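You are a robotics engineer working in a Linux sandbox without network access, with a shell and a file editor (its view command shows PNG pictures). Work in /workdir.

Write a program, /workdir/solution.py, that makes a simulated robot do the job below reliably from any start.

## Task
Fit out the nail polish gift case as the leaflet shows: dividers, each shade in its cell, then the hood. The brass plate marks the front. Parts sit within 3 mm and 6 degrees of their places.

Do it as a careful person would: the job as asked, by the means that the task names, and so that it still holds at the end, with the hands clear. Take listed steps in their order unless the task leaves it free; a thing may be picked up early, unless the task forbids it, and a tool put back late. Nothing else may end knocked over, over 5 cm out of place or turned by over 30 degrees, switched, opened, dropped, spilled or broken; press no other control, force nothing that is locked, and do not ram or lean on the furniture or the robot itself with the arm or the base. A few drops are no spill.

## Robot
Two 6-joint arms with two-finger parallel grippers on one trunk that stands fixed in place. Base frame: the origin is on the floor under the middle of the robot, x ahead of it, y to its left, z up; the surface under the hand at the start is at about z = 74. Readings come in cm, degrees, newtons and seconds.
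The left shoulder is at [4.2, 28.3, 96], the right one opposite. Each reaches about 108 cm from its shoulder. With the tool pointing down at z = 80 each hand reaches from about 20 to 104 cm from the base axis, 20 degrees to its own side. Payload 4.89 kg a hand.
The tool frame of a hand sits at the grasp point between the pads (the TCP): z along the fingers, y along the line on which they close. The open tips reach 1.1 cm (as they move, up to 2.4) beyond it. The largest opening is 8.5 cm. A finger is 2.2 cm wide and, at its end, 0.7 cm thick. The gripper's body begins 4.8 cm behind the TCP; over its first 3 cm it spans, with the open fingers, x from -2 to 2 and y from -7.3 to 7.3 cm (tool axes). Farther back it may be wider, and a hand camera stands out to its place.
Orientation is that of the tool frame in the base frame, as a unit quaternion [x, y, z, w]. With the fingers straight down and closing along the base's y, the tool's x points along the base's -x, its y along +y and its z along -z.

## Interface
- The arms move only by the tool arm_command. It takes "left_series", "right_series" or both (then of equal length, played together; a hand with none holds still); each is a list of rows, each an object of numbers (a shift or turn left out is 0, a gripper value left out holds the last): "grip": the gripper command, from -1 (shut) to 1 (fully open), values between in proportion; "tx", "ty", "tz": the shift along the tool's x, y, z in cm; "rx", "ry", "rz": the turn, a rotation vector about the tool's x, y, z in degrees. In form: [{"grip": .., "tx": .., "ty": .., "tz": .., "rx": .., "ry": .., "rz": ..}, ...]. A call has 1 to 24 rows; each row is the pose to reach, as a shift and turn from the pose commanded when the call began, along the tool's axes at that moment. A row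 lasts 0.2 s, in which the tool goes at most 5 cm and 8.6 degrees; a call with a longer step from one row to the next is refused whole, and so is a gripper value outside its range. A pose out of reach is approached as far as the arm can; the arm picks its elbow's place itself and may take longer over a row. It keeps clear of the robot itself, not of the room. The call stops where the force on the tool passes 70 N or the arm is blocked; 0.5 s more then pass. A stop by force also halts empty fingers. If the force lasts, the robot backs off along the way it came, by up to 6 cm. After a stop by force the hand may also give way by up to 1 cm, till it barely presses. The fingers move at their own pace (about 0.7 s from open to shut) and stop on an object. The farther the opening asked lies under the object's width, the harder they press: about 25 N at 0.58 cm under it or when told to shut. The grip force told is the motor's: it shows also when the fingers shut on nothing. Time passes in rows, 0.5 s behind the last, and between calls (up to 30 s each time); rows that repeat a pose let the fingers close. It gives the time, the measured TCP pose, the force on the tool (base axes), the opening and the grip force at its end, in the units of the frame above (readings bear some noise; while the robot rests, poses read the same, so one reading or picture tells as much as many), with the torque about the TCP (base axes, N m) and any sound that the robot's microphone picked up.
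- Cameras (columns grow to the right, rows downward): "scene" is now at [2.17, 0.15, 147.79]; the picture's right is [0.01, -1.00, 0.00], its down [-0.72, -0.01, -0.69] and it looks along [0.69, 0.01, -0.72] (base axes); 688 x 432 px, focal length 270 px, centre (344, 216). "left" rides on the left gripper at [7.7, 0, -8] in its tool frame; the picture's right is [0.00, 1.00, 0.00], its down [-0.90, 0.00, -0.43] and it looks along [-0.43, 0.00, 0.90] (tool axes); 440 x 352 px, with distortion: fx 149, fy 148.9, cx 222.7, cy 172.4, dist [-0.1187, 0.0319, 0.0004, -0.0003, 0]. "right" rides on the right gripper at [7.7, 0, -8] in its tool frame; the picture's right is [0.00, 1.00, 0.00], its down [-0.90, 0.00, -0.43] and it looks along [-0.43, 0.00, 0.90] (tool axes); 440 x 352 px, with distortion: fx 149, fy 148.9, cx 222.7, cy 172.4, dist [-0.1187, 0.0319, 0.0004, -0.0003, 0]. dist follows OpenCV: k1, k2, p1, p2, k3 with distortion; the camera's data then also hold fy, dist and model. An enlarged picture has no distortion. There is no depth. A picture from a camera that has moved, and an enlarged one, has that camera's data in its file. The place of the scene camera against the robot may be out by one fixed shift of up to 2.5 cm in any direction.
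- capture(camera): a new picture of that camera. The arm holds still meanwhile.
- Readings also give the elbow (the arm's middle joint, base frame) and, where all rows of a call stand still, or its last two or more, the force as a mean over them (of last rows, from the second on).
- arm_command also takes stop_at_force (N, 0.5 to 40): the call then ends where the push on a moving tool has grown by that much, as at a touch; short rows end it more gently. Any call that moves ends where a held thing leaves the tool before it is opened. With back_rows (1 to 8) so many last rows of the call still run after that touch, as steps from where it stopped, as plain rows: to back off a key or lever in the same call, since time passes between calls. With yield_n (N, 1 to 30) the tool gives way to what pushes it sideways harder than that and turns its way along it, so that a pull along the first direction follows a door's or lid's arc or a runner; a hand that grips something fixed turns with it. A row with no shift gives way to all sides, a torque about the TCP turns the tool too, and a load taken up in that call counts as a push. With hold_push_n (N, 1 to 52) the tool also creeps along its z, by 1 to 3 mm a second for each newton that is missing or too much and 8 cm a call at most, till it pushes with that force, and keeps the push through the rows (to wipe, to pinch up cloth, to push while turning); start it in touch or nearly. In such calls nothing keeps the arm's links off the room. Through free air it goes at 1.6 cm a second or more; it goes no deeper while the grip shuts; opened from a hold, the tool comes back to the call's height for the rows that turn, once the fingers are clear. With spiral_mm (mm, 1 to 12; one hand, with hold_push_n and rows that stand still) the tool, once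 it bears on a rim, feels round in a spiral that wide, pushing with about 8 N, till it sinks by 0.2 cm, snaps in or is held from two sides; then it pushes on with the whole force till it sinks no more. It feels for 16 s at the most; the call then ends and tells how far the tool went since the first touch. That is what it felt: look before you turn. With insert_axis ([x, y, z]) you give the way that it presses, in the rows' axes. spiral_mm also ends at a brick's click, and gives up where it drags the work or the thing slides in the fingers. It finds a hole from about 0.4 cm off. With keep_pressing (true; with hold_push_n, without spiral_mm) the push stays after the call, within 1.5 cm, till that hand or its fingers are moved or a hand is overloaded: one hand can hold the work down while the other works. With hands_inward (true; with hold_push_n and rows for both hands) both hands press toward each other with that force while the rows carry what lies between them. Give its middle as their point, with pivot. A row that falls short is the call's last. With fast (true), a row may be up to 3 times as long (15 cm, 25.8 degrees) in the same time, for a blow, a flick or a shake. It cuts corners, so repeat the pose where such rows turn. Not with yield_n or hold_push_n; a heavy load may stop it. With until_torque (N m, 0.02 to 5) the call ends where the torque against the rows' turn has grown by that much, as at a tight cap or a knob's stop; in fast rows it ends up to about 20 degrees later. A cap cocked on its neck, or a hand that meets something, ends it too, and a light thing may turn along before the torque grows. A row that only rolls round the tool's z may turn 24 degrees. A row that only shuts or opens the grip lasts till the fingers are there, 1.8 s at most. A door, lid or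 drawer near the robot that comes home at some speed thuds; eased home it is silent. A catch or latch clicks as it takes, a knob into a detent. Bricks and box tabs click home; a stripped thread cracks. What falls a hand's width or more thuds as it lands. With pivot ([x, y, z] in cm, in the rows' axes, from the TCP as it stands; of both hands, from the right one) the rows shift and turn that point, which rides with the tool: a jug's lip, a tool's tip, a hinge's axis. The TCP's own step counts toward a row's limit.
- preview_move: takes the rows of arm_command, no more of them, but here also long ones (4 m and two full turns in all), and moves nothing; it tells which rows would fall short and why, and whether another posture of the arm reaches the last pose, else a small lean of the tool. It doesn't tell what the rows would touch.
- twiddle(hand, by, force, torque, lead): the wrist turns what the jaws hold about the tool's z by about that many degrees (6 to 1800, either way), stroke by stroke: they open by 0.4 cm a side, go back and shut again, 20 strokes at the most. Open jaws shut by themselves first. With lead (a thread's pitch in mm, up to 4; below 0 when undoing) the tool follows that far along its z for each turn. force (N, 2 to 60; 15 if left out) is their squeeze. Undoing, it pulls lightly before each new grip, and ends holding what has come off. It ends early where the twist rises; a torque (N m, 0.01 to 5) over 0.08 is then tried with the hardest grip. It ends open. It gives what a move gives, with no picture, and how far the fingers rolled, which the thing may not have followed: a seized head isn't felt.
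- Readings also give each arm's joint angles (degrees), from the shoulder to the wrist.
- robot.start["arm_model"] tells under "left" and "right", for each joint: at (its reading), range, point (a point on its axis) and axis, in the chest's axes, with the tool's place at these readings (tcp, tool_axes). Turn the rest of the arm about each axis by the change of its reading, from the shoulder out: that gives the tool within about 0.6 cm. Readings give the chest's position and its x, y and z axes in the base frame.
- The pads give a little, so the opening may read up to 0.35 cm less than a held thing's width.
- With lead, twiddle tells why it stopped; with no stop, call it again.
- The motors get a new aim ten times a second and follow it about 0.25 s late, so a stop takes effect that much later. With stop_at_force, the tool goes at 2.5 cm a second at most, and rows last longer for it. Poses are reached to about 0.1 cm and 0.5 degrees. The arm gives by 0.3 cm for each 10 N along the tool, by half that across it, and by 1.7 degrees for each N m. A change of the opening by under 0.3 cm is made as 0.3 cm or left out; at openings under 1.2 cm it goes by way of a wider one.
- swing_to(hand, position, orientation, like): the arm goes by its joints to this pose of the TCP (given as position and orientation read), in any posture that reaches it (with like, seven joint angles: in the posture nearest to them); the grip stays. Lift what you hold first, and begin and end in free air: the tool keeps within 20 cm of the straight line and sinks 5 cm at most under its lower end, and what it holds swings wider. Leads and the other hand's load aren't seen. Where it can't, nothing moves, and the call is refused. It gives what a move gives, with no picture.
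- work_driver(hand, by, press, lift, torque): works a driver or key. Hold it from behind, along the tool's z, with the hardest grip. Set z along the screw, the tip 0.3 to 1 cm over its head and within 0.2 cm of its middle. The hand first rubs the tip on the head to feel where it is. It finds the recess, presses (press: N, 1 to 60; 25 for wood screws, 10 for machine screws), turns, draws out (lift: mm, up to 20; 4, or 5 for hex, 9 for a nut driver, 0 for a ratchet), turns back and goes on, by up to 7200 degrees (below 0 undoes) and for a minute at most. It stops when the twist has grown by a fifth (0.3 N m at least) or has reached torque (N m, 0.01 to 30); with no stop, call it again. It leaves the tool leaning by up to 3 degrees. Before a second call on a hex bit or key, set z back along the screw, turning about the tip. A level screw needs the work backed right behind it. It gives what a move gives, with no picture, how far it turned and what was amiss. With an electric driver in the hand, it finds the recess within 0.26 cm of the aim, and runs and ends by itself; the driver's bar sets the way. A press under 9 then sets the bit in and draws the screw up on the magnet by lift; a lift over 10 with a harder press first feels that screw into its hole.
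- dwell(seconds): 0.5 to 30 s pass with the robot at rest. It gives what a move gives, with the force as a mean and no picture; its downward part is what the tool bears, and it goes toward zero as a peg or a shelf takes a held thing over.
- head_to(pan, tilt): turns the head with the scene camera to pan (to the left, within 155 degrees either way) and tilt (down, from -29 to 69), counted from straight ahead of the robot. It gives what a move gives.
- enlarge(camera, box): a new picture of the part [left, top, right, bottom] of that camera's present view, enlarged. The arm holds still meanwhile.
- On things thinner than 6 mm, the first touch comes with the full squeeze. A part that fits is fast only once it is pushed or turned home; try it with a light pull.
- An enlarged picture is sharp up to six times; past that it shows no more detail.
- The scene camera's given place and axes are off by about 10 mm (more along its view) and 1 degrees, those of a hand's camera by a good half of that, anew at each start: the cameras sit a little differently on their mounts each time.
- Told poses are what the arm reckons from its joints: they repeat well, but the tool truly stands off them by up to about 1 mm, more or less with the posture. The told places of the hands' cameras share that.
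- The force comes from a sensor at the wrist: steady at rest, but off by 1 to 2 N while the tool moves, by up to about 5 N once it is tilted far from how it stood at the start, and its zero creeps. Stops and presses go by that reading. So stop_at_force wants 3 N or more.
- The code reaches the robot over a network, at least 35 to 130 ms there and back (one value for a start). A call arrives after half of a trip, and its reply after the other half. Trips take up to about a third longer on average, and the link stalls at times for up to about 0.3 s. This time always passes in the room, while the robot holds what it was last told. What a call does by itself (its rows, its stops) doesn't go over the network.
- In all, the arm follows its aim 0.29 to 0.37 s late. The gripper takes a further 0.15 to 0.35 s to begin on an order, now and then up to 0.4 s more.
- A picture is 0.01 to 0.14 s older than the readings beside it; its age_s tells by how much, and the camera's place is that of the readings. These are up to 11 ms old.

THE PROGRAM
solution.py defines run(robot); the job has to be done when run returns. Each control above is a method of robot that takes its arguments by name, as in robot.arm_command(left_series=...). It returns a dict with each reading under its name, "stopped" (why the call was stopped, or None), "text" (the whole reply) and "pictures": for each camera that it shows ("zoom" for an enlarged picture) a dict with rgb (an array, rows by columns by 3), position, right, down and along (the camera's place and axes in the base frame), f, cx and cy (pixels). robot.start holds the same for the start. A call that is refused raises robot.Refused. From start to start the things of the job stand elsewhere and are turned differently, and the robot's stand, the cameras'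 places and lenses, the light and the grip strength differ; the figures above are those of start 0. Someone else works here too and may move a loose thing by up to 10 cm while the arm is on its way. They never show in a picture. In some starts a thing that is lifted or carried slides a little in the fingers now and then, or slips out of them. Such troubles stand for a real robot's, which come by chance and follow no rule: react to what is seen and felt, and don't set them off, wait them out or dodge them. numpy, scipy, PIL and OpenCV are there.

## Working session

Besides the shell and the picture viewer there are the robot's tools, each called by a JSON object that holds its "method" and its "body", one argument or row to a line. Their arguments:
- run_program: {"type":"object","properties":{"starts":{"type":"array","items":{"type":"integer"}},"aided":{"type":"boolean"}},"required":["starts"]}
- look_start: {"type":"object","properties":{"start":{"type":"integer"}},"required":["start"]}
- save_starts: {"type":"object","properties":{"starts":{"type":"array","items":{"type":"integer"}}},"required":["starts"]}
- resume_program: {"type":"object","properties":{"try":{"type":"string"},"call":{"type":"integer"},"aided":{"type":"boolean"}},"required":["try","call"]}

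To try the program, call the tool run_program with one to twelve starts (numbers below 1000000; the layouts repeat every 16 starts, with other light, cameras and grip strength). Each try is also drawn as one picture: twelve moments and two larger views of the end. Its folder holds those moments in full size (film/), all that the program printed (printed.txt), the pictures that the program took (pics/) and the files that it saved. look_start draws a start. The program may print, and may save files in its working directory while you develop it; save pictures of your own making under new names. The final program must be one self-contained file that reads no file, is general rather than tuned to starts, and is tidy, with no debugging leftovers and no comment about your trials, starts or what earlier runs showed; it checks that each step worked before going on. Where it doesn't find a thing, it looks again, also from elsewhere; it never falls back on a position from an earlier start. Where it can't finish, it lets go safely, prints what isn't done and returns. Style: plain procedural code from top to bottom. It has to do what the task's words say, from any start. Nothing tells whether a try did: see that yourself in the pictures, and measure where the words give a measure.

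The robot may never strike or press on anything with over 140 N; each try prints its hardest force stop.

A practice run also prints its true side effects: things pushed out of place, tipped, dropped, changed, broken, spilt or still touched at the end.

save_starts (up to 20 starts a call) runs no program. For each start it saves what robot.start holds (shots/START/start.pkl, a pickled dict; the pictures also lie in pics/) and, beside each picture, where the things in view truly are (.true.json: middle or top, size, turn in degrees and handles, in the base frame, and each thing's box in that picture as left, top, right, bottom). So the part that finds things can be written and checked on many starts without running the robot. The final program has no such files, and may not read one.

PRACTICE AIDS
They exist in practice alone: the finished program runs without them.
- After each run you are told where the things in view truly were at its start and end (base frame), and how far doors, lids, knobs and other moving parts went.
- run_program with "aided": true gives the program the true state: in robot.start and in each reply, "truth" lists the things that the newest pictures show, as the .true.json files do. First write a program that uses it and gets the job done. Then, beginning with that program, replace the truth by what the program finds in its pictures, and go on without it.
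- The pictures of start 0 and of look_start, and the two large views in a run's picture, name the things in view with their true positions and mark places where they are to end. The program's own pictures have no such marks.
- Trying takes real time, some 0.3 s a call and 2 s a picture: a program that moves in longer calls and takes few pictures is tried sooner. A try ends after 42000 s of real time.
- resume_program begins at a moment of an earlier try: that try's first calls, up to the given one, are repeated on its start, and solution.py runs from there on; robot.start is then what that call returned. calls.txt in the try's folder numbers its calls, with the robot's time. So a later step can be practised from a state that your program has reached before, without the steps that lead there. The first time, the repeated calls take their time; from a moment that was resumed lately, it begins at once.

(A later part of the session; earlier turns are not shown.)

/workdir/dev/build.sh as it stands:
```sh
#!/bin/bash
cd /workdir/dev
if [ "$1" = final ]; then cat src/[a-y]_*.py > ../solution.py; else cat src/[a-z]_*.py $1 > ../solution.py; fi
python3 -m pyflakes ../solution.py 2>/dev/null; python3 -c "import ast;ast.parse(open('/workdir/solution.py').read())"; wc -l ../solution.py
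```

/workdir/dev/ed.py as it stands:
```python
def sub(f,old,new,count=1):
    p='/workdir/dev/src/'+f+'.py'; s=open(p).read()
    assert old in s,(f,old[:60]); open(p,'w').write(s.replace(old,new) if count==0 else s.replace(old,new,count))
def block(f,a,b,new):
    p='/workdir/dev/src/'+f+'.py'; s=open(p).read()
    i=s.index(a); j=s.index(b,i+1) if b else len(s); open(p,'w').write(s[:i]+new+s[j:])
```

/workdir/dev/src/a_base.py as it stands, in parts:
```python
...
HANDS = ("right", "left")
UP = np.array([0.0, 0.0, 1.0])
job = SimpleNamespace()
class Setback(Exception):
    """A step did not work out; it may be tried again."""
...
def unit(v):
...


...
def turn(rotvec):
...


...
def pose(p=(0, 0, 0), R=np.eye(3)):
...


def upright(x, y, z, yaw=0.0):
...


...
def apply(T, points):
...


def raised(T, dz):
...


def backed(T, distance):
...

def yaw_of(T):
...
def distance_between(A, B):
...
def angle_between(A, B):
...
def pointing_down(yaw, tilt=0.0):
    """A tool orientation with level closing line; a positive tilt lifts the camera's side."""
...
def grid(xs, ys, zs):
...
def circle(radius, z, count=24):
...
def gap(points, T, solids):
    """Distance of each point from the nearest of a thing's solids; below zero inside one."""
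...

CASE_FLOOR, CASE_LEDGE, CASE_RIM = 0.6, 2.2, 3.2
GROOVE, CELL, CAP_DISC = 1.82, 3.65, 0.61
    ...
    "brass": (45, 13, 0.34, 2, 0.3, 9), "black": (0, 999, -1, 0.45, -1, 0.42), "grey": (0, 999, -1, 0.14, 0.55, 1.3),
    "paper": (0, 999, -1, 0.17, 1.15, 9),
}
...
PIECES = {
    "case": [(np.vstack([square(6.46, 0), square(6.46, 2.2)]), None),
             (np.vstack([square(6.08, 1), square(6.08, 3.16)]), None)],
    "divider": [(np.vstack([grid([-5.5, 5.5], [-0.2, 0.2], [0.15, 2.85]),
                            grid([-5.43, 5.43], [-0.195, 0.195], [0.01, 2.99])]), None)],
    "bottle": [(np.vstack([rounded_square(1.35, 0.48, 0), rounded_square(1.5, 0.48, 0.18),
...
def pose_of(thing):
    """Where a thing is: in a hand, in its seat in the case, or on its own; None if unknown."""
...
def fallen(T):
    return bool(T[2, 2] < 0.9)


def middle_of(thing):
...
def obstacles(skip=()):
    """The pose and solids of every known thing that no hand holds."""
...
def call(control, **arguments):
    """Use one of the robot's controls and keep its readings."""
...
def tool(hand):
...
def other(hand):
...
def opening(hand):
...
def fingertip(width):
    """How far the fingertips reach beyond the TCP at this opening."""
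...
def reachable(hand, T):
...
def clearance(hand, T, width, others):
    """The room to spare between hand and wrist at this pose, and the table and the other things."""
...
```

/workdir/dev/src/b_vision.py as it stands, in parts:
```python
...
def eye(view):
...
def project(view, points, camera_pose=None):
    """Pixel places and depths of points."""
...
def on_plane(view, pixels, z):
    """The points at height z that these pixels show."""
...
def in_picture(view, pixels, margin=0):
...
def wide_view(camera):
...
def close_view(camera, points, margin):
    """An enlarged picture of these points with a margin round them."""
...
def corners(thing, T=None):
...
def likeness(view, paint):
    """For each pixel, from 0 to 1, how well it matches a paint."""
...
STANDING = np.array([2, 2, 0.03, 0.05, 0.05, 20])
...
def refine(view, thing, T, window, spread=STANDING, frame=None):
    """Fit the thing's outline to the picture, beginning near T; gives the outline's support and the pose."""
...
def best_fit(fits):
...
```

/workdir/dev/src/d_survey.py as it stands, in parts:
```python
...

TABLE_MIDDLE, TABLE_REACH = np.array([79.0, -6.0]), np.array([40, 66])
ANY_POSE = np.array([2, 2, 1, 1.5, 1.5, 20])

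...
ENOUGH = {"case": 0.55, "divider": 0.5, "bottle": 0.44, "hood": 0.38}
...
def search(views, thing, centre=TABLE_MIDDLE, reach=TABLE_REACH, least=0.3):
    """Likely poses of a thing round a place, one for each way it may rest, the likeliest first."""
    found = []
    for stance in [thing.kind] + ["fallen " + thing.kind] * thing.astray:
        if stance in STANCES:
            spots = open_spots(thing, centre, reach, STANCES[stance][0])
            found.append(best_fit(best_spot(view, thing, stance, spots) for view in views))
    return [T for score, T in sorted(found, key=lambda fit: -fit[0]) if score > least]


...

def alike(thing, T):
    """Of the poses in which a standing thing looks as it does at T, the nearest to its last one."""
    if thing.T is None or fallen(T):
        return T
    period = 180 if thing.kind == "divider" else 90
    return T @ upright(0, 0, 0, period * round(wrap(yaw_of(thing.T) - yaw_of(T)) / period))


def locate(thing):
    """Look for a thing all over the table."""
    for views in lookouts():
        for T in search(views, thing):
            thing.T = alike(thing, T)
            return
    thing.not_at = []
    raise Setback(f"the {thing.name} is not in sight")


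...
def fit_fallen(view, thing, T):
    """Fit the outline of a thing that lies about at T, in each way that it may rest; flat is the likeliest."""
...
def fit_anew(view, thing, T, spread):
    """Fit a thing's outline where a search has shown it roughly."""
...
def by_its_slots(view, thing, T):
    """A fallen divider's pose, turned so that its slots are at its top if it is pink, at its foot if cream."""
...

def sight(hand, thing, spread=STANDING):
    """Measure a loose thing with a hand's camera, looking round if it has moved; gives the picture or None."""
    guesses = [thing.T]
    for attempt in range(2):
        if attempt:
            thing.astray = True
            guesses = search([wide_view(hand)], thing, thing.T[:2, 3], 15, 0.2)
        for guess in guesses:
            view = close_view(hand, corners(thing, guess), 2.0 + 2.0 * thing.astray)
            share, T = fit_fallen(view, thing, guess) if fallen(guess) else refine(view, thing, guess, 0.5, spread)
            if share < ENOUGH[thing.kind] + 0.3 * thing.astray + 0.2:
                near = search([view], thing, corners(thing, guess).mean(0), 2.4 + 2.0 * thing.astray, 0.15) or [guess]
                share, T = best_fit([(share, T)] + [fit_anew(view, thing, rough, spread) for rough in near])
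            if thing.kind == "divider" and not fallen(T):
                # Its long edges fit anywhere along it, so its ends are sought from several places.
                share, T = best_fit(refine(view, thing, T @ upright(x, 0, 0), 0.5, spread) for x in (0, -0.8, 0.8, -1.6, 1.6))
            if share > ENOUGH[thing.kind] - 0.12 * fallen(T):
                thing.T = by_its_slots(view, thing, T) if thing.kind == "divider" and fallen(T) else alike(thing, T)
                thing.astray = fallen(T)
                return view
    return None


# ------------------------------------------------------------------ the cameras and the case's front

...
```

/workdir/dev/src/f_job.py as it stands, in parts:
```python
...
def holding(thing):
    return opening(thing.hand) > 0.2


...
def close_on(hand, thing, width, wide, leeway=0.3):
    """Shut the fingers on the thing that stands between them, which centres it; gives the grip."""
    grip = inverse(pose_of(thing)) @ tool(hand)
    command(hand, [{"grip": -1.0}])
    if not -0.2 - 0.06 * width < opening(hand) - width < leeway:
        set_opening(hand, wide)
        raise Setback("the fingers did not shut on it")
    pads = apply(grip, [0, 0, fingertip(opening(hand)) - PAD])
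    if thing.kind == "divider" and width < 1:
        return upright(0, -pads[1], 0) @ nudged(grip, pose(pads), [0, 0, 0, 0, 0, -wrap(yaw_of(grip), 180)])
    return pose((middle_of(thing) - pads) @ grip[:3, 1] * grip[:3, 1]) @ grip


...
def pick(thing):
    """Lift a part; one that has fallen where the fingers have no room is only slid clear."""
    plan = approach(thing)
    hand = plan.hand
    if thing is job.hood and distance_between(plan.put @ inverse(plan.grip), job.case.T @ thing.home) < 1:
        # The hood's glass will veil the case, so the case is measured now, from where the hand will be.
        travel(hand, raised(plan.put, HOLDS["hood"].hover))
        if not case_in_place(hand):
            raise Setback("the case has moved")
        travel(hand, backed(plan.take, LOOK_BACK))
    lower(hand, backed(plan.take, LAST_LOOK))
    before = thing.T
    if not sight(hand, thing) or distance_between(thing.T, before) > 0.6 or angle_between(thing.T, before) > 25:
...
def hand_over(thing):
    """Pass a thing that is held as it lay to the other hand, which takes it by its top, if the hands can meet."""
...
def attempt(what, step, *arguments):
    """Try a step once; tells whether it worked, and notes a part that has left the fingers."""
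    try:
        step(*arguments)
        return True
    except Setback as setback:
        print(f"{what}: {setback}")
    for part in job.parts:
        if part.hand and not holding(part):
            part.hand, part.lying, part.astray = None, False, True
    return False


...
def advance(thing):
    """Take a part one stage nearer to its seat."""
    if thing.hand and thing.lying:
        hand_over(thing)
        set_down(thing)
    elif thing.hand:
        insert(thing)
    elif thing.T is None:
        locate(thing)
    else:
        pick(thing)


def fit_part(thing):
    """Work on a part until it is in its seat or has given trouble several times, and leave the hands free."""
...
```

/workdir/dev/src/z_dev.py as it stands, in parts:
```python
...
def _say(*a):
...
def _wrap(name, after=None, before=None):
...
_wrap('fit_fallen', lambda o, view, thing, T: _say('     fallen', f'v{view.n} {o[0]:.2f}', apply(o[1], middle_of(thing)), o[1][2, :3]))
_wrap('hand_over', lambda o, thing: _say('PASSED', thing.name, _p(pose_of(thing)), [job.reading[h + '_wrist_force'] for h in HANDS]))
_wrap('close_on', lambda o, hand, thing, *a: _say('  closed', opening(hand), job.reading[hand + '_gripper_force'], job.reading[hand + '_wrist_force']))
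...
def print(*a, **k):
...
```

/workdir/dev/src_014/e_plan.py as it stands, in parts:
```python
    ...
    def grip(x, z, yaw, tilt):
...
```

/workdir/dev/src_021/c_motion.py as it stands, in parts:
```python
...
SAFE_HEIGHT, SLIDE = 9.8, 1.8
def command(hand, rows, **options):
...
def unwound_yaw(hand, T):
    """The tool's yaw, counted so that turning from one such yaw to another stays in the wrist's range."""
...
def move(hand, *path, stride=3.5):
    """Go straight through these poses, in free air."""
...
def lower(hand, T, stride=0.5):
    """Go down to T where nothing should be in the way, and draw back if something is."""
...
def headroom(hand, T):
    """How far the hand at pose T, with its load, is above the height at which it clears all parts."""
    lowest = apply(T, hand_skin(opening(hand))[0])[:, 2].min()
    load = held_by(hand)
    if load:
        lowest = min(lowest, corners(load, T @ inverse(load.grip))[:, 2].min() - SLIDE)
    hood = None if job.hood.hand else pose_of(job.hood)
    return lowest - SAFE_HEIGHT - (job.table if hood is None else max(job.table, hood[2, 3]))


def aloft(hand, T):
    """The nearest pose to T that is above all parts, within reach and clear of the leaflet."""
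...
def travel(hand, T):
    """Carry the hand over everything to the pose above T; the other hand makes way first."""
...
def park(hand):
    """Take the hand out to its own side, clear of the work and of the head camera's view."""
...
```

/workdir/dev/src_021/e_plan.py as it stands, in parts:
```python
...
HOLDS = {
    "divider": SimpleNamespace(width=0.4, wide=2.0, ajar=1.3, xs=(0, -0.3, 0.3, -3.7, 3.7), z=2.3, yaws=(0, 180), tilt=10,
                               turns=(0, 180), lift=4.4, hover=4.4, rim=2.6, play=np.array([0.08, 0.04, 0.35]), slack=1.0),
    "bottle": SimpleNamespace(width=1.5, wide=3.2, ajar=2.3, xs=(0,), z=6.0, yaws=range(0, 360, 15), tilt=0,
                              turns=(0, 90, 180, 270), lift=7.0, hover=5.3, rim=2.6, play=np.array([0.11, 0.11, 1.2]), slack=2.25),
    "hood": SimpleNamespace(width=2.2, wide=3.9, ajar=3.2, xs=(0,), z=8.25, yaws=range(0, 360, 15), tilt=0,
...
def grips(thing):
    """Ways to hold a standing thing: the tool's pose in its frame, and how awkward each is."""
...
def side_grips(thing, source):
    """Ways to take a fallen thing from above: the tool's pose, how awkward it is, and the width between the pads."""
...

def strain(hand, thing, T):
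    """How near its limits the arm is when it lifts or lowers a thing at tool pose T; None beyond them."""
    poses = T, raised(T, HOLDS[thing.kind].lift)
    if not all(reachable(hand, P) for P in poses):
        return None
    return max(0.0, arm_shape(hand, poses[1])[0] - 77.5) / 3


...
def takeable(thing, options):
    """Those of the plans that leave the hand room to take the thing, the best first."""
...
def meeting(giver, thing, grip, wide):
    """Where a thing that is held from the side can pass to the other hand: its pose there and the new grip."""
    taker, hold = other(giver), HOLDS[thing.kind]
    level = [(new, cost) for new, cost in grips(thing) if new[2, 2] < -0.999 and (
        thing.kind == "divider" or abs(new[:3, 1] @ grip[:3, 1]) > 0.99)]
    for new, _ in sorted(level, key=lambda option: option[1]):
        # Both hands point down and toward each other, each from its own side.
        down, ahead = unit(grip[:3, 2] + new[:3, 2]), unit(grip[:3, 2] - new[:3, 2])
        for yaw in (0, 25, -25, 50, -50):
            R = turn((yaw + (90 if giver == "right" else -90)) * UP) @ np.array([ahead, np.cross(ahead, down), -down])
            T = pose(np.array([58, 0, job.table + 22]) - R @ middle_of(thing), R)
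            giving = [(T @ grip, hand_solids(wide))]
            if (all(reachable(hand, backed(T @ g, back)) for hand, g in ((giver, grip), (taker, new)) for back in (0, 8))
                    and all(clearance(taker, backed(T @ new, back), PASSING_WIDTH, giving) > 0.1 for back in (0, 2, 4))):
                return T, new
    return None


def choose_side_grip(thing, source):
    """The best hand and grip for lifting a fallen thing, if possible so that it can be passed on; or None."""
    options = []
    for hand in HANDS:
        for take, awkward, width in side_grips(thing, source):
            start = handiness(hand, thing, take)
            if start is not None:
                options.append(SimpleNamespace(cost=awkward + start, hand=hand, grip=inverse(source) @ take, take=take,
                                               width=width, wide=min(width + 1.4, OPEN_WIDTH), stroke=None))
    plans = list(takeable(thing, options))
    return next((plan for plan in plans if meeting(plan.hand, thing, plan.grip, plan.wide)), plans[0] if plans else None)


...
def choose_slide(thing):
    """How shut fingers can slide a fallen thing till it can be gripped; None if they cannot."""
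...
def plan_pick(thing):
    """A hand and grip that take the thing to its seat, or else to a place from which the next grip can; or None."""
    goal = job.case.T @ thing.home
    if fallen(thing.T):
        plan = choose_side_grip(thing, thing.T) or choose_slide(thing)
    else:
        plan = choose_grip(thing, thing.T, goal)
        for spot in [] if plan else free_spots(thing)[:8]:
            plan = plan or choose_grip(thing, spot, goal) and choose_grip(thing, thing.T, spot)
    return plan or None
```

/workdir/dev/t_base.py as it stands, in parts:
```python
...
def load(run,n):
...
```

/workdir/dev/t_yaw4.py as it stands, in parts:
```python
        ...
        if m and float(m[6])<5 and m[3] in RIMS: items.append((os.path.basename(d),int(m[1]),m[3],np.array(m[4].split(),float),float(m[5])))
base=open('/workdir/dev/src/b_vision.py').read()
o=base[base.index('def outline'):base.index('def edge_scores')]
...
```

```bash
cd /workdir/runs && python3 - <<'EOF'
import glob,re
for d in sorted(glob.glob('0*_start*'))[6:]:
    L=open(d+'/dev.txt').read().split('\n'); last=0; inj=False
    for i,l in enumerate(L):
        if 'closed' in l: last=int(re.match(r'\[(\d+)',l)[1]); inj=False
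        if 'INJECT' in l: inj=True
        if 'PRINT' in l and ('left the too' in l or 'slipped' in l) and not inj:
            n=int(re.match(r'\[(\d+)',l)[1]); m=re.search(r'row (\d+)',l)
            print(d[1:].replace('start',''),l.split('PRINT ')[1].split(':')[0].split()[-1][:4],n-last,m and m[1],end=' | ')
EOF
```

```text
13_19 divi 63 5 | 13_20 poli 20 7 | 13_21 divi 58 5 | 13_28 poli 22 6 | 13_32 divi 28 5 | 13_32 poli 22 6 | 13_33 hood 1 10 | 15_19 divi 1 5 | 18_19 divi 1 5 | 21_23 poli 1 5 | 22_28 poli 1 7 | 23_35 poli 1 6 | 23_37 hood 1 7 | 24_47 divi 1 5 | 24_47 poli 1 7 | 24_48 divi 1 5 | 24_48 poli 1 6 | 24_52 poli 2 7 | 24_52 poli 2 5 | 24_52 poli 2 5 | 24_52 hood 2 11 | 
```

```bash
cd /workdir/dev && cat > e.py <<'EOF'
from ed import *
sub('a_base','''    "paper": (0, 999, -1, 0.17, 1.15, 9),''','''    "paper": (0, 999, -1, 0.17, 1.15, 9), "veiled brass": (48, 12, 0.16, 2, 0.3, 9),''')
sub('a_base','return bool(T[2, 2] < 0.9)','return bool(T[2, 2] < 0.7)')
open('src/b_vision.py','a').write('''

# ------------------------------------------------------------------ finding a dropped hood

KNOB_MIDDLE = 7.8 * UP
BOX_EDGES = [(i, i // 4 * 4 + (i + 1) % 4) for i in range(8)] + [(i, i + 4) for i in range(4)]


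def line_maps(view):
    """For twelve directions, how plainly each pixel lies on a straight edge, however faint."""
    dy, dx = np.gradient(np.log(cv2.GaussianBlur(view.rgb.mean(2), (0, 0), 0.8) + 0.1))
    maps = []
    for c, s, _ in circle(1, 0)[:12]:
        end = np.round([7 * c, 7 * s]).astype(int)
        stroke = cv2.line(np.zeros((15, 15), np.float32), (7 + end).tolist(), (7 - end).tolist(), 1)
        across, along = (cv2.filter2D(g, -1, stroke / stroke.sum()) for g in (c * dy - s * dx, abs(c * dx + s * dy)))
        maps.append(np.clip((abs(across) - 2 * along) / 0.005, 0, 1))
    return maps


def tumbled(view, maps, ray):
    """Of all poses of the hood with its knob on this ray, the one that lays its edges on most lines."""
    camera, chance = eye(view)[:3, 3], np.random.default_rng(0)
    R, lift = Rotation.random(16000, chance), 8 * chance.uniform(size=16000) ** 5
    for tolerance in (0.6, 0.4, 0.25, 0.15, 0.1, 0.1):
        arms = (PIECES["hood"][0][0] - KNOB_MIDDLE) @ R.as_matrix().transpose(0, 2, 1)
        depth = (job.table + abs(lift) - arms[..., 2].min(1) - camera[2]) / ray[2]
        knobs = camera + depth[:, None] * ray
        ends = (knobs[:, None] + arms)[:, BOX_EDGES]
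        pixels = project(view, ends[:, :, :1] + np.linspace(0.06, 0.94, 8)[:, None] * np.diff(ends, axis=2))[0]
        run = pixels[:, :, -1:] - pixels[:, :, :1]
        direction = np.round(np.degrees(np.arctan2(run[..., 1], run[..., 0])) / 15).astype(int) % 12
        size = 2 * int(tolerance * view.focal[0] / max(np.median(depth), 10)) + 1
        near = [cv2.dilate(lines, np.ones((size, size), np.uint8)) for lines in maps]
        near = np.array([cv2.blur(lines, (size, size)) - cv2.blur(lines, (5 * size + 20,) * 2) for lines in near])
        x, y = np.moveaxis(np.clip(pixels + 0.5, 0, view.size - 1).astype(int), -1, 0)
        best = np.argsort(-(near[direction, y, x] * in_picture(view, pixels)).mean((1, 2)))[:200]
        picks = np.r_[best, chance.choice(best, 3000)]
        jitter = np.vstack([np.zeros((200, 4)), chance.normal(size=(3000, 4)) * tolerance])
        R, lift = Rotation.from_rotvec(6 * jitter[:, :3], degrees=True) * R[picks], lift[picks] + jitter[:, 3]
    return pose(knobs[best[0]], R[0].as_matrix()) @ pose(-KNOB_MIDDLE)


def knob_rays(view):
    """The camera's rays to the few patches on the table that look most like the hood's knob."""
    camera, match = eye(view)[:3, 3], likeness(view, "veiled brass")
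    radius = view.focal[0] / max(np.linalg.norm(on_plane(view, [view.size / 2], job.table + 6) - camera), 12)
    patch = cv2.GaussianBlur(match, (0, 0), 0.7 * radius) - cv2.GaussianBlur(match, (0, 0), 2 * radius)
    peaks = np.argwhere((patch == cv2.dilate(patch, np.ones((int(3 * radius) + 3,) * 2, np.uint8))) & (patch > 0.12))
    if not len(peaks):
        return []
    spots = on_plane(view, peaks[np.argsort(-patch[tuple(peaks.T)]), ::-1], job.table + 4)
    return unit(spots[np.all(abs(spots[:, :2] - TABLE_MIDDLE) < TABLE_REACH, axis=1)][:4] - camera)


def fit_hood(view, *guesses):
    """The support and pose of the hood, however it has come to rest."""
    maps = line_maps(view)
    fits = [refine(view, job.hood, T, 0.4, [0.5, 0.5, 0.5, 3, 3, 3], T @ pose(middle_of(job.hood)))
            for T in [*guesses, *(tumbled(view, maps, ray) for ray in knob_rays(view))]]
    share, T = best_fit([(0.0, np.eye(4))] + [fit for fit in fits if fit[0] > 0.45])
    if T[2, 2] > 0.999 and abs(T[2, 3] - job.table) < 0.5:
        T = refine(view, job.hood, upright(*apply(T, KNOB_MIDDLE)[:2], job.table, yaw_of(T)), 0.4)[1]
    return share, T
''')
sub('d_survey','''TABLE_MIDDLE, TABLE_REACH = np.array([79.0, -6.0]), np.array([40, 66])
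''','')
sub('a_base','''CASE_FLOOR, CASE_LEDGE''','''TABLE_MIDDLE, TABLE_REACH = np.array([79.0, -6.0]), np.array([40, 66])
CASE_FLOOR, CASE_LEDGE''')
sub('d_survey','''    found = []
    for stance''','''    if thing is job.hood and thing.astray:
        share, T = best_fit(fit_hood(view) for view in views)
        return [T] if share else []
    found = []
    for stance''')
block('d_survey','def alike','def locate','''def alike(thing, T):
    """Of the poses in which a thing looks as it does at T, the nearest to its last one."""
    same = [T @ upright(0, 0, 0, yaw) for yaw in range(0, 360, 180 if thing.kind == "divider" else 90)]
    return T if thing.T is None else min(same, key=lambda P: angle_between(P, thing.T))


''')
block('d_survey','def sight','# ------------------------------------------------------------------ the cameras','''def fit_near(view, thing, guess, spread):
    """The support and pose of a thing that the picture shows at or near a guess."""
    if thing is job.hood and thing.astray:
        return fit_hood(view, guess)
    share, T = fit_fallen(view, thing, guess) if fallen(guess) else refine(view, thing, guess, 0.5, spread)
    if share < ENOUGH[thing.kind] + 0.3 * thing.astray + 0.2:
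        near = search([view], thing, corners(thing, guess).mean(0), 2.4 + 2.0 * thing.astray, 0.15) or [guess]
        share, T = best_fit([(share, T)] + [fit_anew(view, thing, rough, spread) for rough in near])
    if thing.kind == "divider" and not fallen(T):
        # Its long edges fit anywhere along it, so its ends are sought from several places.
        return best_fit(refine(view, thing, T @ upright(x, 0, 0), 0.5, spread) for x in (0, -0.8, 0.8, -1.6, 1.6))
    return share, T


def sight(hand, thing, spread=STANDING):
    """Measure a loose thing with a hand's camera, looking round if it has moved; gives the picture or None."""
    guesses = [thing.T]
    for attempt in range(2):
        if attempt:
            thing.astray = True
            guesses = search([wide_view(hand)], thing, thing.T[:2, 3], 15, 0.2)
        for guess in guesses:
            view = close_view(hand, corners(thing, guess), 2.0 + 2.0 * thing.astray)
            share, T = fit_near(view, thing, guess, spread)
            if share > ENOUGH[thing.kind] - 0.12 * fallen(T):
                thing.T = by_its_slots(view, thing, T) if thing.kind == "divider" and fallen(T) else alike(thing, T)
                thing.astray = fallen(T) or (thing is job.hood and (T[2, 2] < 0.999 or T[2, 3] > job.table + 0.5))
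                return view
    return None


''')
sub('c_motion','''    hood = None if job.hood.hand else pose_of(job.hood)
    return lowest - SAFE_HEIGHT - (job.table if hood is None else max(job.table, hood[2, 3]))
''','''    top = job.table + SAFE_HEIGHT
    if pose_of(job.hood) is None:
        top += job.hood.astray * SAFE_HEIGHT
    elif not job.hood.hand:
        top = max(top, corners(job.hood)[:, 2].max() + 1.1)
    return lowest - top
''')
sub('e_plan','''def strain(''','''def wall_grips(thing, source):
    """As side_grips, for an overturned hood: astride the height of a wall, or by a wall's rim."""
    places = [(pose((6.44, 0, 3.4), turn([0, 90, 0]) @ turn([0, 0, 90])), 6.8), (pose((0, 6.3, 0), turn([180, 0, 0])), 0.28)]
    for quarter, (place, span), yaw, tilt in product(HOLDS[thing.kind].turns, places, (0, 180), range(-45, 46, 15)):
        take = source @ upright(0, 0, 0, quarter) @ place @ pose(R=pointing_down(yaw, tilt))
        if take[2, 2] < -0.6:
            yield backed(take, fingertip(span) - 1.9), 8 * (1 + take[2, 2]), span


def strain(''')
sub('e_plan','''    level = [(new, cost) for new, cost in grips(thing) if new[2, 2] < -0.999 and (
        thing.kind == "divider" or abs(new[:3, 1] @ grip[:3, 1]) > 0.99)]
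    for new, _ in sorted(level, key=lambda option: option[1]):
''','''    for new, _ in sorted(grips(thing), key=lambda option: option[1]):
        if (new[:3, 2] @ grip[:3, 2] < -0.8 or (thing is not job.hood and new[2, 2] > -0.999)
                or (thing.kind == "bottle" and abs(new[:3, 1] @ grip[:3, 1]) < 0.99)):
            continue
''')
sub('e_plan','''    taker, hold = other(giver), HOLDS[thing.kind]
    for new''','''    taker = other(giver)
    for new''')
sub('e_plan','''in side_grips(thing, source):''','''in (wall_grips if thing is job.hood else side_grips)(thing, source):''')
sub('e_plan','''    plans = list(takeable(thing, options))
    return next((plan for plan in plans if meeting(plan.hand, thing, plan.grip, plan.wide)), plans[0] if plans else None)''','''    plans = list(takeable(thing, options))
    passable = (plan for plan in plans if meeting(plan.hand, thing, plan.grip, plan.wide))
    return next(passable, plans[0] if plans else None)''')
sub('e_plan','''choose_side_grip(thing, thing.T) or choose_slide(thing)''','''choose_side_grip(thing, thing.T) or thing is not job.hood and choose_slide(thing)''')
sub('f_job','opening(thing.hand) > 0.2','opening(thing.hand) > 0.12')
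sub('f_job','''    return pose((middle_of(thing) - pads) @ grip[:3, 1] * grip[:3, 1]) @ grip''','''    shift = (middle_of(thing) - pads) @ grip[:3, 1]
    return pose(shift * grip[:3, 1]) @ grip if abs(shift) < (wide - width) / 2 else grip''')
sub('f_job','''    if thing is job.hood and distance_between(''','''    if thing is job.hood and not thing.astray and distance_between(''')
sub('f_job','''            part.hand, part.lying, part.astray = None, False, True
''','''            part.hand, part.lying, part.astray = None, False, True
            part.T = None if part is job.hood else part.T
''')
sub('f_job','''    if thing.hand and thing.lying:
        hand_over(thing)
''','''    if thing.hand and thing.astray:
        if thing.lying:
            hand_over(thing)
''')
sub('z_dev',"""_wrap('hand_over',""","""_wrap('fit_hood', lambda o, view, *a: _say('     hood', f'v{view.n} {o[0]:.2f}', apply(o[1], middle_of(job.hood)), o[1][2, :3]))
_wrap('hand_over',""")
EOF
python3 e.py; ./build.sh; cat > t.py <<'EOF'
from t_base import *
import re
from multiprocessing import Pool
sel=[('024_start52',n) for n in (498,499,500,506,507,508,510,511,512)]+[('013_start33',n) for n in (347,348,349,352,353,354,356,357,358)]
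def f(a):
    v=load(*a); t=[t for t in job.truth if 'hood' in t['name']]
    for th in job.things.values(): th.lying=False; th.home=getattr(th,'home',None)
    t0=time.time(); sh,T=fit_hood(v); dt=time.time()-t0
    s=f"{a} {v.camera} {dt:.1f}s rays {len(knob_rays(v))} {sh:.2f}"
    if sh: s+=f" {apply(T,[0,0,4.4])-t[0]['centre'] if t else 'NONE'} {np.degrees(np.arccos(T[2,2])):.1f}"
    if sh and T[2,2]<0:
        job.hood.T=T; job.hood.home=upright(0,0,2.2); job.hood.astray=True; t0=time.time(); p=plan_pick(job.hood); s+=f' plan {time.time()-t0:.1f}s '+(f'{p.hand} {p.width} {p.take[:3,2]} {bool(meeting(p.hand,job.hood,p.grip,p.wide))}' if p else 'none')
    return s
with Pool(2) as P: print('\n'.join(P.map(f,sel)))
EOF
OMP_NUM_THREADS=1 python3 t.py
```

```text
1980 ../solution.py
('024_start52', 498) right 0.2s rays 0 0.00
('024_start52', 499) right 1.8s rays 3 0.00
('024_start52', 500) right 0.7s rays 1 0.00
('024_start52', 506) scene 2.2s rays 3 0.74 [-0.32 -0.02  0.19] 6.5
('024_start52', 507) scene 2.8s rays 4 0.75 [-0.31 -0.03  0.21] 6.4
('024_start52', 508) scene 2.8s rays 4 0.58 [17.59 14.54  9.35] 107.6 plan 0.1s left 6.8 [ 0.27 -0.46 -0.84] True
('024_start52', 510) right 1.3s rays 2 0.65 [-0.02 -0.04  0.04] 6.0
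('024_start52', 511) right 2.5s rays 4 0.54 [-0.08  0.01  0.09] 6.2
('024_start52', 512) right 1.5s rays 2 0.63 [-0.02 -0.02  0.03] 6.0
('013_start33', 347) scene 2.5s rays 4 0.54 [ 0.03 -0.13  0.12] 160.1 plan 0.4s right 0.28 [-0.09  0.   -1.  ] True
('013_start33', 348) scene 2.8s rays 4 0.61 [-0.13 -0.08  0.36] 159.9 plan 0.4s right 0.28 [-0.09 -0.   -1.  ] True
('013_start33', 349) scene 2.6s rays 4 0.00
('013_start33', 352) left 1.9s rays 3 0.00
('013_start33', 353) left 2.4s rays 4 0.60 [-1.2   0.13 -0.18] 170.9 plan 0.4s left 0.28 [-0.11 -0.12 -0.99] True
('013_start33', 354) left 1.9s rays 3 0.64 [-1.21  0.35 -0.02] 173.6 plan 0.4s left 0.28 [-0.05 -0.1  -0.99] True
('013_start33', 356) scene 2.7s rays 4 0.55 [60.74  9.1   1.86] 7.1
('013_start33', 357) scene 2.6s rays 4 0.58 [21.96 13.94  0.99] 150.1 plan 0.2s right 0.28 [-0.   -0.05 -1.  ] True
('013_start33', 358) scene 2.7s rays 4 0.00
```

```bash
cd /workdir/dev && cat > e.py <<'EOF'
from ed import *
sub('b_vision','''def fit_hood(''','''def borne(T):
    """Whether the hood at this pose touches the table or a thing, and cuts into none."""
    box = grid(np.linspace(-6.4, 6.4, 17), np.linspace(-6.4, 6.4, 17), np.linspace(0, 6.8, 9))
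    skin = apply(T, np.vstack([box[(abs(box[:, :2]).max(1) > 6.3) | (box[:, 2] > 6.7)], circle(1.1, 8.8)]))
    gaps = [gap(skin, place, solids).min() for place, solids in obstacles(skip=[job.hood])]
    return abs(min(skin[:, 2].min() - job.table, *gaps)) < 0.7


def fit_hood(''')
sub('b_vision','if fit[0] > 0.45])','if fit[0] > 0.45 and borne(fit[1])])')
EOF
python3 e.py; OMP_NUM_THREADS=1 python3 t.py | cut -c1-100; cat > x_hood.py <<'EOF'

# ---- DEV INJECTION: drop the hood on purpose, from a resumed state
_pick0 = pick
_DROPS = list(DROPS)
def pick(thing):
    was = thing.astray
    _pick0(thing)
    if thing is not job.hood or not thing.hand or thing.astray or not _DROPS: return
    x, y, z, yaw, rx, ry = _DROPS.pop(0); h = thing.hand
    _say('PRINT INJECT', x, y, z, yaw, rx, ry)
    opts = [pose((x, y, job.table + z), turn([rx, ry, 0]) @ turn((yaw + q) * UP)) @ pose((0, 0, -3.4)) @ thing.grip for q in (0, 90, 180, 270)]
    opts = [T for T in opts if reachable(h, T) and reachable(h, aloft(h, T))]
    T = min(opts, key=lambda T: abs(unwound_yaw(h, T) - unwound_yaw(h, tool(h))))
    travel(h, T)
    try: lower(h, T)
    except Setback: pass
    command(h, [{'grip': 0.3}]); call('dwell', seconds=1.5); move(h, backed(tool(h), 3), raised(backed(tool(h), 3), 6)); command(h, [{'grip': -1.0}])
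    raise Setback('dropped on purpose')
def _run(robot):
    d = pickle.load(open(STATE, 'rb')); rd = d.pop('reading'); vars(job).update(d)
    job.robot, job.skins, job.reading = robot, {}, dict(rd); job.reading.update(robot.start)
    for _ in range(len(_DROPS) + 2):
        fit_part(job.hood); job.hood.failed = []
    print('hood seated' if job.hood.seat is not None else 'hood NOT seated')
    for h in HANDS: park(h)
EOF
cat > mk.sh <<'EOF'
#!/bin/bash
# mk.sh injection-file "prelude"
cd /workdir/dev; (echo; echo "$2"; cat $1) > x_tmp.py; ./build.sh x_tmp.py
EOF
chmod +x mk.sh; ./mk.sh x_hood.py "STATE='/workdir/runs/024_start52/state_0482_part.pkl'; DROPS=[(77,-24,9,20,5,0),(62,-24,10,10,62,0)]"
```

```text
('024_start52', 498) right 0.2s rays 0 0.00
('024_start52', 499) right 1.7s rays 3 0.00
('024_start52', 500) right 0.7s rays 1 0.00
('024_start52', 506) scene 2.1s rays 3 0.74 [-0.32 -0.02  0.19] 6.5
('024_start52', 507) scene 2.6s rays 4 0.75 [-0.31 -0.03  0.21] 6.4
('024_start52', 508) scene 2.6s rays 4 0.00
('024_start52', 510) right 1.3s rays 2 0.65 [-0.02 -0.04  0.04] 6.0
('024_start52', 511) right 2.5s rays 4 0.54 [-0.08  0.01  0.09] 6.2
('024_start52', 512) right 1.3s rays 2 0.63 [-0.02 -0.02  0.03] 6.0
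('013_start33', 347) scene 2.4s rays 4 0.54 [ 0.03 -0.13  0.12] 160.1 plan 0.4s right 0.28 [-0.09  0
('013_start33', 348) scene 2.7s rays 4 0.61 [-0.13 -0.08  0.36] 159.9 plan 0.4s right 0.28 [-0.09 -0
('013_start33', 349) scene 2.9s rays 4 0.00
('013_start33', 352) left 1.9s rays 3 0.00
('013_start33', 353) left 2.4s rays 4 0.60 [-1.2   0.13 -0.18] 170.9 plan 0.4s left 0.28 [-0.11 -0.1
('013_start33', 354) left 1.9s rays 3 0.64 [-1.21  0.35 -0.02] 173.6 plan 0.4s left 0.28 [-0.05 -0.1
('013_start33', 356) scene 2.7s rays 4 0.55 [ 0.07 -0.15  0.04] 160.1 plan 0.4s right 0.28 [-0.09  0
('013_start33', 357) scene 2.6s rays 4 0.55 [ 0.04 -0.14  0.08] 160.0 plan 0.4s right 0.28 [-0.09  0
('013_start33', 358) scene 2.6s rays 4 0.00
2015 ../solution.py
```

{"method": "resume_program", "body": {
  "try": "024_start52",
  "call": 482,
  "aided": true
}}

```text
start 52: the program ran to its end; ended at 1635 s after 324 calls; force stops 0; side effects: polish hood on the floor; picture: runs/025_start52/film.png
truly, at the start (base frame, cm): gift case middle [78.7, -4.0, 75.6], turned 77.0 degrees; pink divider middle [75.5, -22.0, 76.1], turned -90.0 degrees; pink divider middle [79.5, -22.0, 76.1], turned -90.0 degrees; cream divider middle [83.5, -22.0, 76.1], turned -90.0 degrees; cream divider middle [87.5, -22.0, 76.1], turned -90.0 degrees; red polish bottle middle [58.7, 2.9, 77.7], turned -15.0 degrees; orange polish bottle middle [97.5, -10.3, 77.7], turned 140.0 degrees; yellow polish bottle middle [55.6, -12.1, 77.7], turned -161.0 degrees; pink polish bottle middle [95.4, 23.8, 77.7], turned 58.0 degrees; white polish bottle middle [82.7, 10.9, 77.7], turned -50.0 degrees; green polish bottle middle [73.5, 9.9, 77.7], turned -138.0 degrees; purple polish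 bottle middle [80.1, 30.8, 77.7], turned 35.0 degrees; blue polish bottle middle [94.1, -25.1, 77.7], turned 15.0 degrees; teal polish bottle middle [80.0, 23.9, 77.7], turned -54.0 degrees; clear hood middle [74.7, -43.0, 78.4], turned 139.0 degrees
truly, at the end (base frame, cm): gift case middle [78.7, -4.0, 75.6], turned 77.0 degrees; pink divider middle [76.9, -3.5, 76.1], turned -103.0 degrees; pink divider middle [80.5, -4.4, 76.1], turned -103.0 degrees; cream divider middle [79.1, -2.2, 76.1], turned -13.0 degrees; cream divider middle [78.2, -5.7, 76.1], turned -13.0 degrees; red polish bottle middle [74.3, -6.6, 78.3], turned -14.0 degrees; orange polish bottle middle [75.1, -3.1, 78.3], turned 167.0 degrees; yellow polish bottle middle [75.9, 0.4, 78.3], turned -14.0 degrees; pink polish bottle middle [77.8, -7.4, 78.3], turned -13.0 degrees; white polish bottle middle [78.7, -4.0, 78.3], turned 167.0 degrees; green polish bottle middle [79.6, -0.5, 78.3], turned -103.0 degrees; purple polish bottle middle [81.3, -8.3, 78.3], turned 167.0 degrees; blue polish bottle middle [82.2, -4.7, 78.3], turned -13.0 degrees; teal polish bottle middle [83.0, -1.2, 78.3], turned -14.0 degrees; clear hood middle [44.5, -94.7, 4.4], turned 162.0 degrees
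hood: the right hand was stopped: stopped in row 9 (right hand): the held thing left the tool; the commanded pose is now the measured one
hood: the right hand was stopped: stopped in row 10 (right hand): the held thing left the tool; the commanded pose is now the measured one
hood: the hood is not in sight
hood: the hood is not in sight
hood: the hood is not in sight
hood: it is not where it was
hood: the hood is not in sight
hood: the hood is not in sight
hood: the hood is not in sight
hood: the hood is not in sight
hood: the hood is not in sight
hood: the hood is not in sight
hood: the hood is not in sight
hood: the hood is not in sight
hood: the hood is not in sight
hood: the hood is not in sight
hood NOT seated
```

```bash
cd /workdir/runs && grep -vE "refine" 025_start52/dev.txt | cut -c1-170 | head -42
```

```text
[0 t936] BEGIN hood None
[0 t936]   plan hood right [ 74.4  -43.    83.57] yaw 75.00 tilt 0.00 cost 0.08 w 2.2 stroke None
[3 t941]    TRUE moved pink divider [80.5 -4.4 76.1] -103.0 0 from [76.9 -3.5 76.1]
[3 t941]    TRUE moved cream divider [78.2 -5.7 76.1] -13.0 0 from [79.1 -2.2 76.1]
[3 t941]      scan hood brass v3 0.92 [ 74.6  -43.2   74.04] yaw -0.00 tilt 0.00
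[3 t941]   sight right hood True [ 74.74 -43.    74.05] yaw -40.83 tilt 0.01
[3 t941]   plan hood right [ 74.74 -43.    83.58] yaw 79.17 tilt 0.01 cost 0.17 w 2.2 stroke None
[5 t945]   sight right case True [78.72 -4.01 74.06] yaw 76.75 tilt 0.25
[8 t951]   sight right hood True [ 74.71 -43.02  74.08] yaw -40.84 tilt 0.03
[11 t956]   closed 2.17 37.7 [-0.3, -0.6, -0.9]
[12 t958] PRINT INJECT 77 -24 9 20 5 0
[13 t958]    STOP arm_command stopped in row 9 (right hand): the held thing left the tool; the commanded pose is now the measured  [[-0.6, -0.6, -0.3]]
[13 t958]    TEXT heard: thud
[13 t961] PRINT hood: the right hand was stopped: stopped in row 9 (right hand): the held thing left the tool; the commanded pose is now the measured one
[13 t961] BEGIN hood None
[15 t965]    TRUE moved clear hood [ 59.2 -39.5  78.4] 113.0 160 from [ 74.7 -43.   78.4]
[17 t965]      hood v15 0.61 [ 59.08 -39.65  78.46] [-0.34 -0.   -0.94]
[17 t965]      hood v16 0.00 [0.  0.  4.4] [0. 0. 1.]
[17 t965]      hood v17 0.00 [0.  0.  4.4] [0. 0. 1.]
[17 t965] BEGIN hood None
[17 t965]   plan hood right [ 62.98 -44.85  83.06] yaw 23.32 tilt 4.63 cost 1.16 w 0.28 stroke None
[20 t976]      hood v20 0.76 [ 59.23 -39.52  78.43] [-0.34  0.01 -0.94]
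[20 t976]   sight right hood True [ 60.57 -38.89  82.57] yaw -156.97 tilt 19.75
[20 t976]   plan hood right [ 63.07 -44.67  83.13] yaw 23.03 tilt 4.79 cost 0.04 w 0.28 stroke None
[22 t980]      hood v22 0.87 [ 59.3  -39.59  78.51] [-0.34  0.01 -0.94]
[22 t980]   sight right hood True [ 60.67 -38.98  82.65] yaw -156.97 tilt 19.90
[26 t988]   closed 0.28 33.8 [-0.7, -1.0, -0.3]
[27 t991] BEGIN hood right
[28 t991]    STOP arm_command stopped in row 10 (right hand): the held thing left the tool; the commanded pose is now the measured [[-0.4, -1.3, 0.3]]
[28 t991]    TEXT heard: thud
[28 t993] PRINT hood: the right hand was stopped: stopped in row 10 (right hand): the held thing left the tool; the commanded pose is now the measured one
[29 t993]    TEXT heard: thud
[30 t996]    TRUE moved clear hood [ 44.5 -94.7   4.4] 162.0 0 from [ 59.2 -39.5  78.4]
[32 t996] ROUND 
[32 t996] BEGIN hood None
[35 t996]      hood v33 0.00 [0.  0.  4.4] [0. 0. 1.]
[35 t996]      hood v34 0.00 [0.  0.  4.4] [0. 0. 1.]
[35 t996]      hood v35 0.00 [0.  0.  4.4] [0. 0. 1.]
[37 t1006]      hood v37 0.00 [0.  0.  4.4] [0. 0. 1.]
[39 t1010]      hood v39 0.00 [0.  0.  4.4] [0. 0. 1.]
[41 t1014]      hood v41 0.00 [0.  0.  4.4] [0. 0. 1.]
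[43 t1019]      hood v43 0.00 [0.  0.  4.4] [0. 0. 1.]
```

```bash
cd /workdir/dev && for r in 024_start46 024_start56 024_start54; do grep -m1 "BEGIN hood" ../runs/$r/dev.txt; done; ./mk.sh x_hood.py "STATE=__import__('glob').glob('/workdir/runs/024_start46/state_%04d_part.pkl'%$(grep -m1 "BEGIN hood" ../runs/024_start46/dev.txt | sed 's/^\[\([0-9]*\).*/\1/'))[0]; DROPS=[(77,-28,8,20,5,0),(70,12,10,10,-62,0),(66,20,10,0,0,-60)]"
```

```text
[353 t657] BEGIN hood None
[348 t651] BEGIN hood None
[357 t658] BEGIN hood None
2015 ../solution.py
```

{"method": "resume_program", "body": {
  "try": "024_start46",
  "call": 353,
  "aided": true
}}

```text
start 46: the program ran to its end; ended at 765 s after 52 calls; force stops 0; side effects: polish hood is still touched; picture: runs/026_start46/film.png
truly, at the start (base frame, cm): gift case middle [64.2, -6.3, 75.6], turned 29.0 degrees; pink divider middle [70.5, -27.0, 76.1], turned -90.0 degrees; pink divider middle [74.5, -27.0, 76.1], turned -90.0 degrees; cream divider middle [78.5, -27.0, 76.1], turned -90.0 degrees; cream divider middle [82.5, -27.0, 76.1], turned -90.0 degrees; red polish bottle middle [78.3, -12.4, 77.7], turned -153.0 degrees; orange polish bottle middle [69.8, 26.2, 77.7], turned -105.0 degrees; yellow polish bottle middle [78.8, 7.8, 77.7], turned -71.0 degrees; pink polish bottle middle [79.8, 1.0, 77.7], turned 41.0 degrees; white polish bottle middle [77.6, 14.5, 77.7], turned -27.0 degrees; green polish bottle middle [91.0, -3.7, 77.7], turned -76.0 degrees; purple polish bottle middle [89.1, -11.5, 77.7], turned 21.0 degrees; blue polish bottle middle [81.1, -6.0, 77.7], turned -69.0 degrees; teal polish bottle middle [53.4, 9.4, 77.7], turned 156.0 degrees; clear hood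 middle [72.4, -46.1, 78.4], turned -136.0 degrees
truly, at the end (base frame, cm): gift case middle [64.1, -6.3, 75.6], turned 29.0 degrees; pink divider middle [63.2, -4.7, 76.1], turned 29.0 degrees; pink divider middle [65.0, -7.9, 76.1], turned -151.0 degrees; cream divider middle [65.7, -5.4, 76.1], turned -61.0 degrees; cream divider middle [62.5, -7.1, 76.1], turned -61.0 degrees; red polish bottle middle [59.1, -4.9, 78.3], turned -150.0 degrees; orange polish bottle middle [62.3, -3.2, 78.3], turned -62.0 degrees; yellow polish bottle middle [65.5, -1.4, 78.3], turned -61.0 degrees; pink polish bottle middle [61.0, -8.1, 78.3], turned 29.0 degrees; white polish bottle middle [64.1, -6.4, 78.3], turned -61.0 degrees; green polish bottle middle [67.3, -4.5, 78.3], turned -61.0 degrees; purple polish bottle middle [62.6, -11.2, 78.3], turned 29.0 degrees; blue polish bottle middle [65.8, -9.5, 78.3], turned -61.0 degrees; teal polish bottle middle [69.0, -7.7, 78.3], turned 119.0 degrees; clear hood middle [53.1, 13.0, 85.4], turned -179.0 degrees
hood: dropped on purpose
 1977, in run
    try: _run(_R(robot))
         ~~~~^^^^^^^^^^^
  File "solution.py", line 2013, in _run
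    fit_part(job.hood); job.hood.failed = []
    ~~~~~~~~^^^^^^^^^^
  File "solution.py", line 1848, in fit_part
    if not attempt(thing.name, advance, thing):
           ~~~~~~~^^^^^^^^^^^^^^^^^^^^^^^^^^^^
  File "solution.py", line 1813, in attempt
    step(*arguments)
    ~~~~^^^^^^^^^^^^
  File "solution.py", line 1928, in g
    o = f(*a, **k)
  File "solution.py", line 1839, in advance
    pick(thing)
    ~~~~^^^^^^^
  File "solution.py", line 2003, in pick
    T = min(opts, key=lambda T: abs(unwound_yaw(h, T) - unwound_yaw(h, tool(h))))
ValueError: min() iterable argument is empty
```

```bash
cd /workdir/runs && grep -E "PRINT|TRUE moved clear|TRUE held|sight.*hood|plan|closed|PASSED|DOWN|MISS|HOME|SCORE" 026_start46/dev.txt | cut -c1-150 | head -70
```

```text
[0 t657]   plan hood right [ 72.2  -46.27  83.57] yaw -15.00 tilt 0.00 cost 0.16 w 2.2 stroke None
[3 t661]   sight right hood True [ 72.31 -46.13  74.05] yaw 43.20 tilt 0.02
[3 t661]   plan hood right [ 72.31 -46.13  83.58] yaw -16.80 tilt 0.02 cost 0.08 w 2.2 stroke None
[8 t672]   sight right hood True [ 72.33 -46.12  74.05] yaw 43.24 tilt 0.03
[11 t677]   closed 2.17 21.8 [-0.2, -0.2, -0.3]
[12 t680] PRINT INJECT 77 -28 8 20 5 0
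[18 t693] PRINT hood: dropped on purpose
[20 t697]    TRUE moved clear hood [ 73.4 -23.   79.1] -171.0 6 from [ 72.4 -46.1  78.4]
[24 t708]   plan hood right [ 73.   -22.98  84.65] yaw 7.63 tilt 5.62 cost 0.16 w 2.2 stroke None
[27 t714]   sight right hood True [ 73.35 -23.54  74.74] yaw 98.86 tilt 6.08
[27 t714]   plan hood right [ 73.27 -22.53  84.21] yaw 8.91 tilt 6.08 cost 0.12 w 2.2 stroke None
[29 t719]   sight right hood True [ 73.4  -23.56  74.76] yaw 98.84 tilt 6.18
[32 t725]   closed 2.2 22.1 [-1.2, 0.3, -0.9]
[39 t745] DOWN hood [53.   13.   74.05] yaw 90.00 tilt 0.00
[39 t745]   plan hood right [53.   13.   83.57] yaw 15.00 tilt 0.00 cost 0.27 w 2.2 stroke None
[42 t748]    TRUE moved clear hood [53.1 13.1 78.4] -179.0 0 from [ 73.4 -23.   79.1]
[42 t748]   sight right hood True [53.04 12.95 74.03] yaw 90.14 tilt 0.01
[42 t748]   plan hood right [53.04 12.95 83.55] yaw 15.14 tilt 0.01 cost 0.14 w 2.2 stroke None
[47 t758]   sight right hood True [53.05 12.94 74.02] yaw 90.18 tilt 0.03
[50 t763]   closed 2.2 22.3 [-0.1, -0.3, -0.8]
[51 t765] PRINT INJECT 70 12 10 10 -62 0
[51 t765] PRINT  1977, in run
[51 t765] SCORE (22.73, 28, 'hood') (22.73, 28, 'hood') []
```

```bash
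cd /workdir/dev && python3 - <<'EOF'
s=open('x_hood.py').read()
s=s.replace("x, y, z, yaw, rx, ry = _DROPS.pop(0); h = thing.hand","x, y, z, az, tilt = _DROPS.pop(0); h = thing.hand")
s=s.replace("_say('PRINT INJECT', x, y, z, yaw, rx, ry)","_say('PRINT INJECT', x, y, z, az, tilt)")
s=s.replace("turn([rx, ry, 0]) @ turn((yaw + q) * UP)) @ pose((0, 0, -3.4)) @ thing.grip for q in (0, 90, 180, 270)]","turn((az + d) * UP) @ turn([0, tilt, 0]) @ turn(q * UP)) @ pose((0, 0, -3.4)) @ thing.grip for q in (0, 90, 180, 270) for d in (0, 30, -30)]")
s=s.replace("opts = [T for T in opts if reachable(h, T) and reachable(h, aloft(h, T))]","opts = [T for T in opts if reachable(h, T) and reachable(h, aloft(h, T))]; opts = [T for T in opts if clearance(h, T, 2.2, obstacles()) > 0 and abs(T[2, 1]) < 0.7] or opts")
s=s.replace("except Setback: pass\n    command(h, [{'grip': 0.3}])","except Setback: pass\n    command(h, [{'grip': 0.3}])")
open('x_hood.py','w').write(s)
EOF
./mk.sh x_hood.py "STATE='/workdir/runs/024_start46/state_0353_part.pkl'; DROPS=[(72,16,10,70,-72),(66,20,12,20,-60),(75,10,14,40,-80)]"
```

```text
2015 ../solution.py
```

{"method": "resume_program", "body": {
  "try": "024_start46",
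  "call": 353,
  "aided": true
}}

```text
start 46: the program ran to its end; ended at 1022 s after 165 calls; force stops 0; side effects: none; picture: runs/027_start46/film.png
truly, at the start (base frame, cm): gift case middle [64.2, -6.3, 75.6], turned 29.0 degrees; pink divider middle [70.5, -27.0, 76.1], turned -90.0 degrees; pink divider middle [74.5, -27.0, 76.1], turned -90.0 degrees; cream divider middle [78.5, -27.0, 76.1], turned -90.0 degrees; cream divider middle [82.5, -27.0, 76.1], turned -90.0 degrees; red polish bottle middle [78.3, -12.4, 77.7], turned -153.0 degrees; orange polish bottle middle [69.8, 26.2, 77.7], turned -105.0 degrees; yellow polish bottle middle [78.8, 7.8, 77.7], turned -71.0 degrees; pink polish bottle middle [79.8, 1.0, 77.7], turned 41.0 degrees; white polish bottle middle [77.6, 14.5, 77.7], turned -27.0 degrees; green polish bottle middle [91.0, -3.7, 77.7], turned -76.0 degrees; purple polish bottle middle [89.1, -11.5, 77.7], turned 21.0 degrees; blue polish bottle middle [81.1, -6.0, 77.7], turned -69.0 degrees; teal polish bottle middle [53.4, 9.4, 77.7], turned 156.0 degrees; clear hood middle [72.4, -46.1, 78.4], turned -136.0 degrees
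truly, at the end (base frame, cm): gift case middle [64.1, -6.3, 75.6], turned 29.0 degrees; pink divider middle [63.2, -4.7, 76.1], turned 29.0 degrees; pink divider middle [65.0, -7.9, 76.1], turned -151.0 degrees; cream divider middle [65.7, -5.4, 76.1], turned -61.0 degrees; cream divider middle [62.5, -7.1, 76.1], turned -61.0 degrees; red polish bottle middle [59.1, -4.9, 78.3], turned -150.0 degrees; orange polish bottle middle [62.3, -3.2, 78.3], turned -62.0 degrees; yellow polish bottle middle [65.5, -1.4, 78.3], turned -61.0 degrees; pink polish bottle middle [61.0, -8.1, 78.3], turned 29.0 degrees; white polish bottle middle [64.1, -6.4, 78.3], turned -61.0 degrees; green polish bottle middle [67.3, -4.5, 78.3], turned -61.0 degrees; purple polish bottle middle [62.6, -11.2, 78.3], turned 29.0 degrees; blue polish bottle middle [65.8, -9.5, 78.3], turned -61.0 degrees; teal polish bottle middle [69.0, -7.7, 78.3], turned 119.0 degrees; clear hood middle [64.2, -6.3, 80.6], turned 29.0 degrees
hood: dropped on purpose
hood: it is not where it was
hood: dropped on purpose
hood: dropped on purpose
hood seated
```

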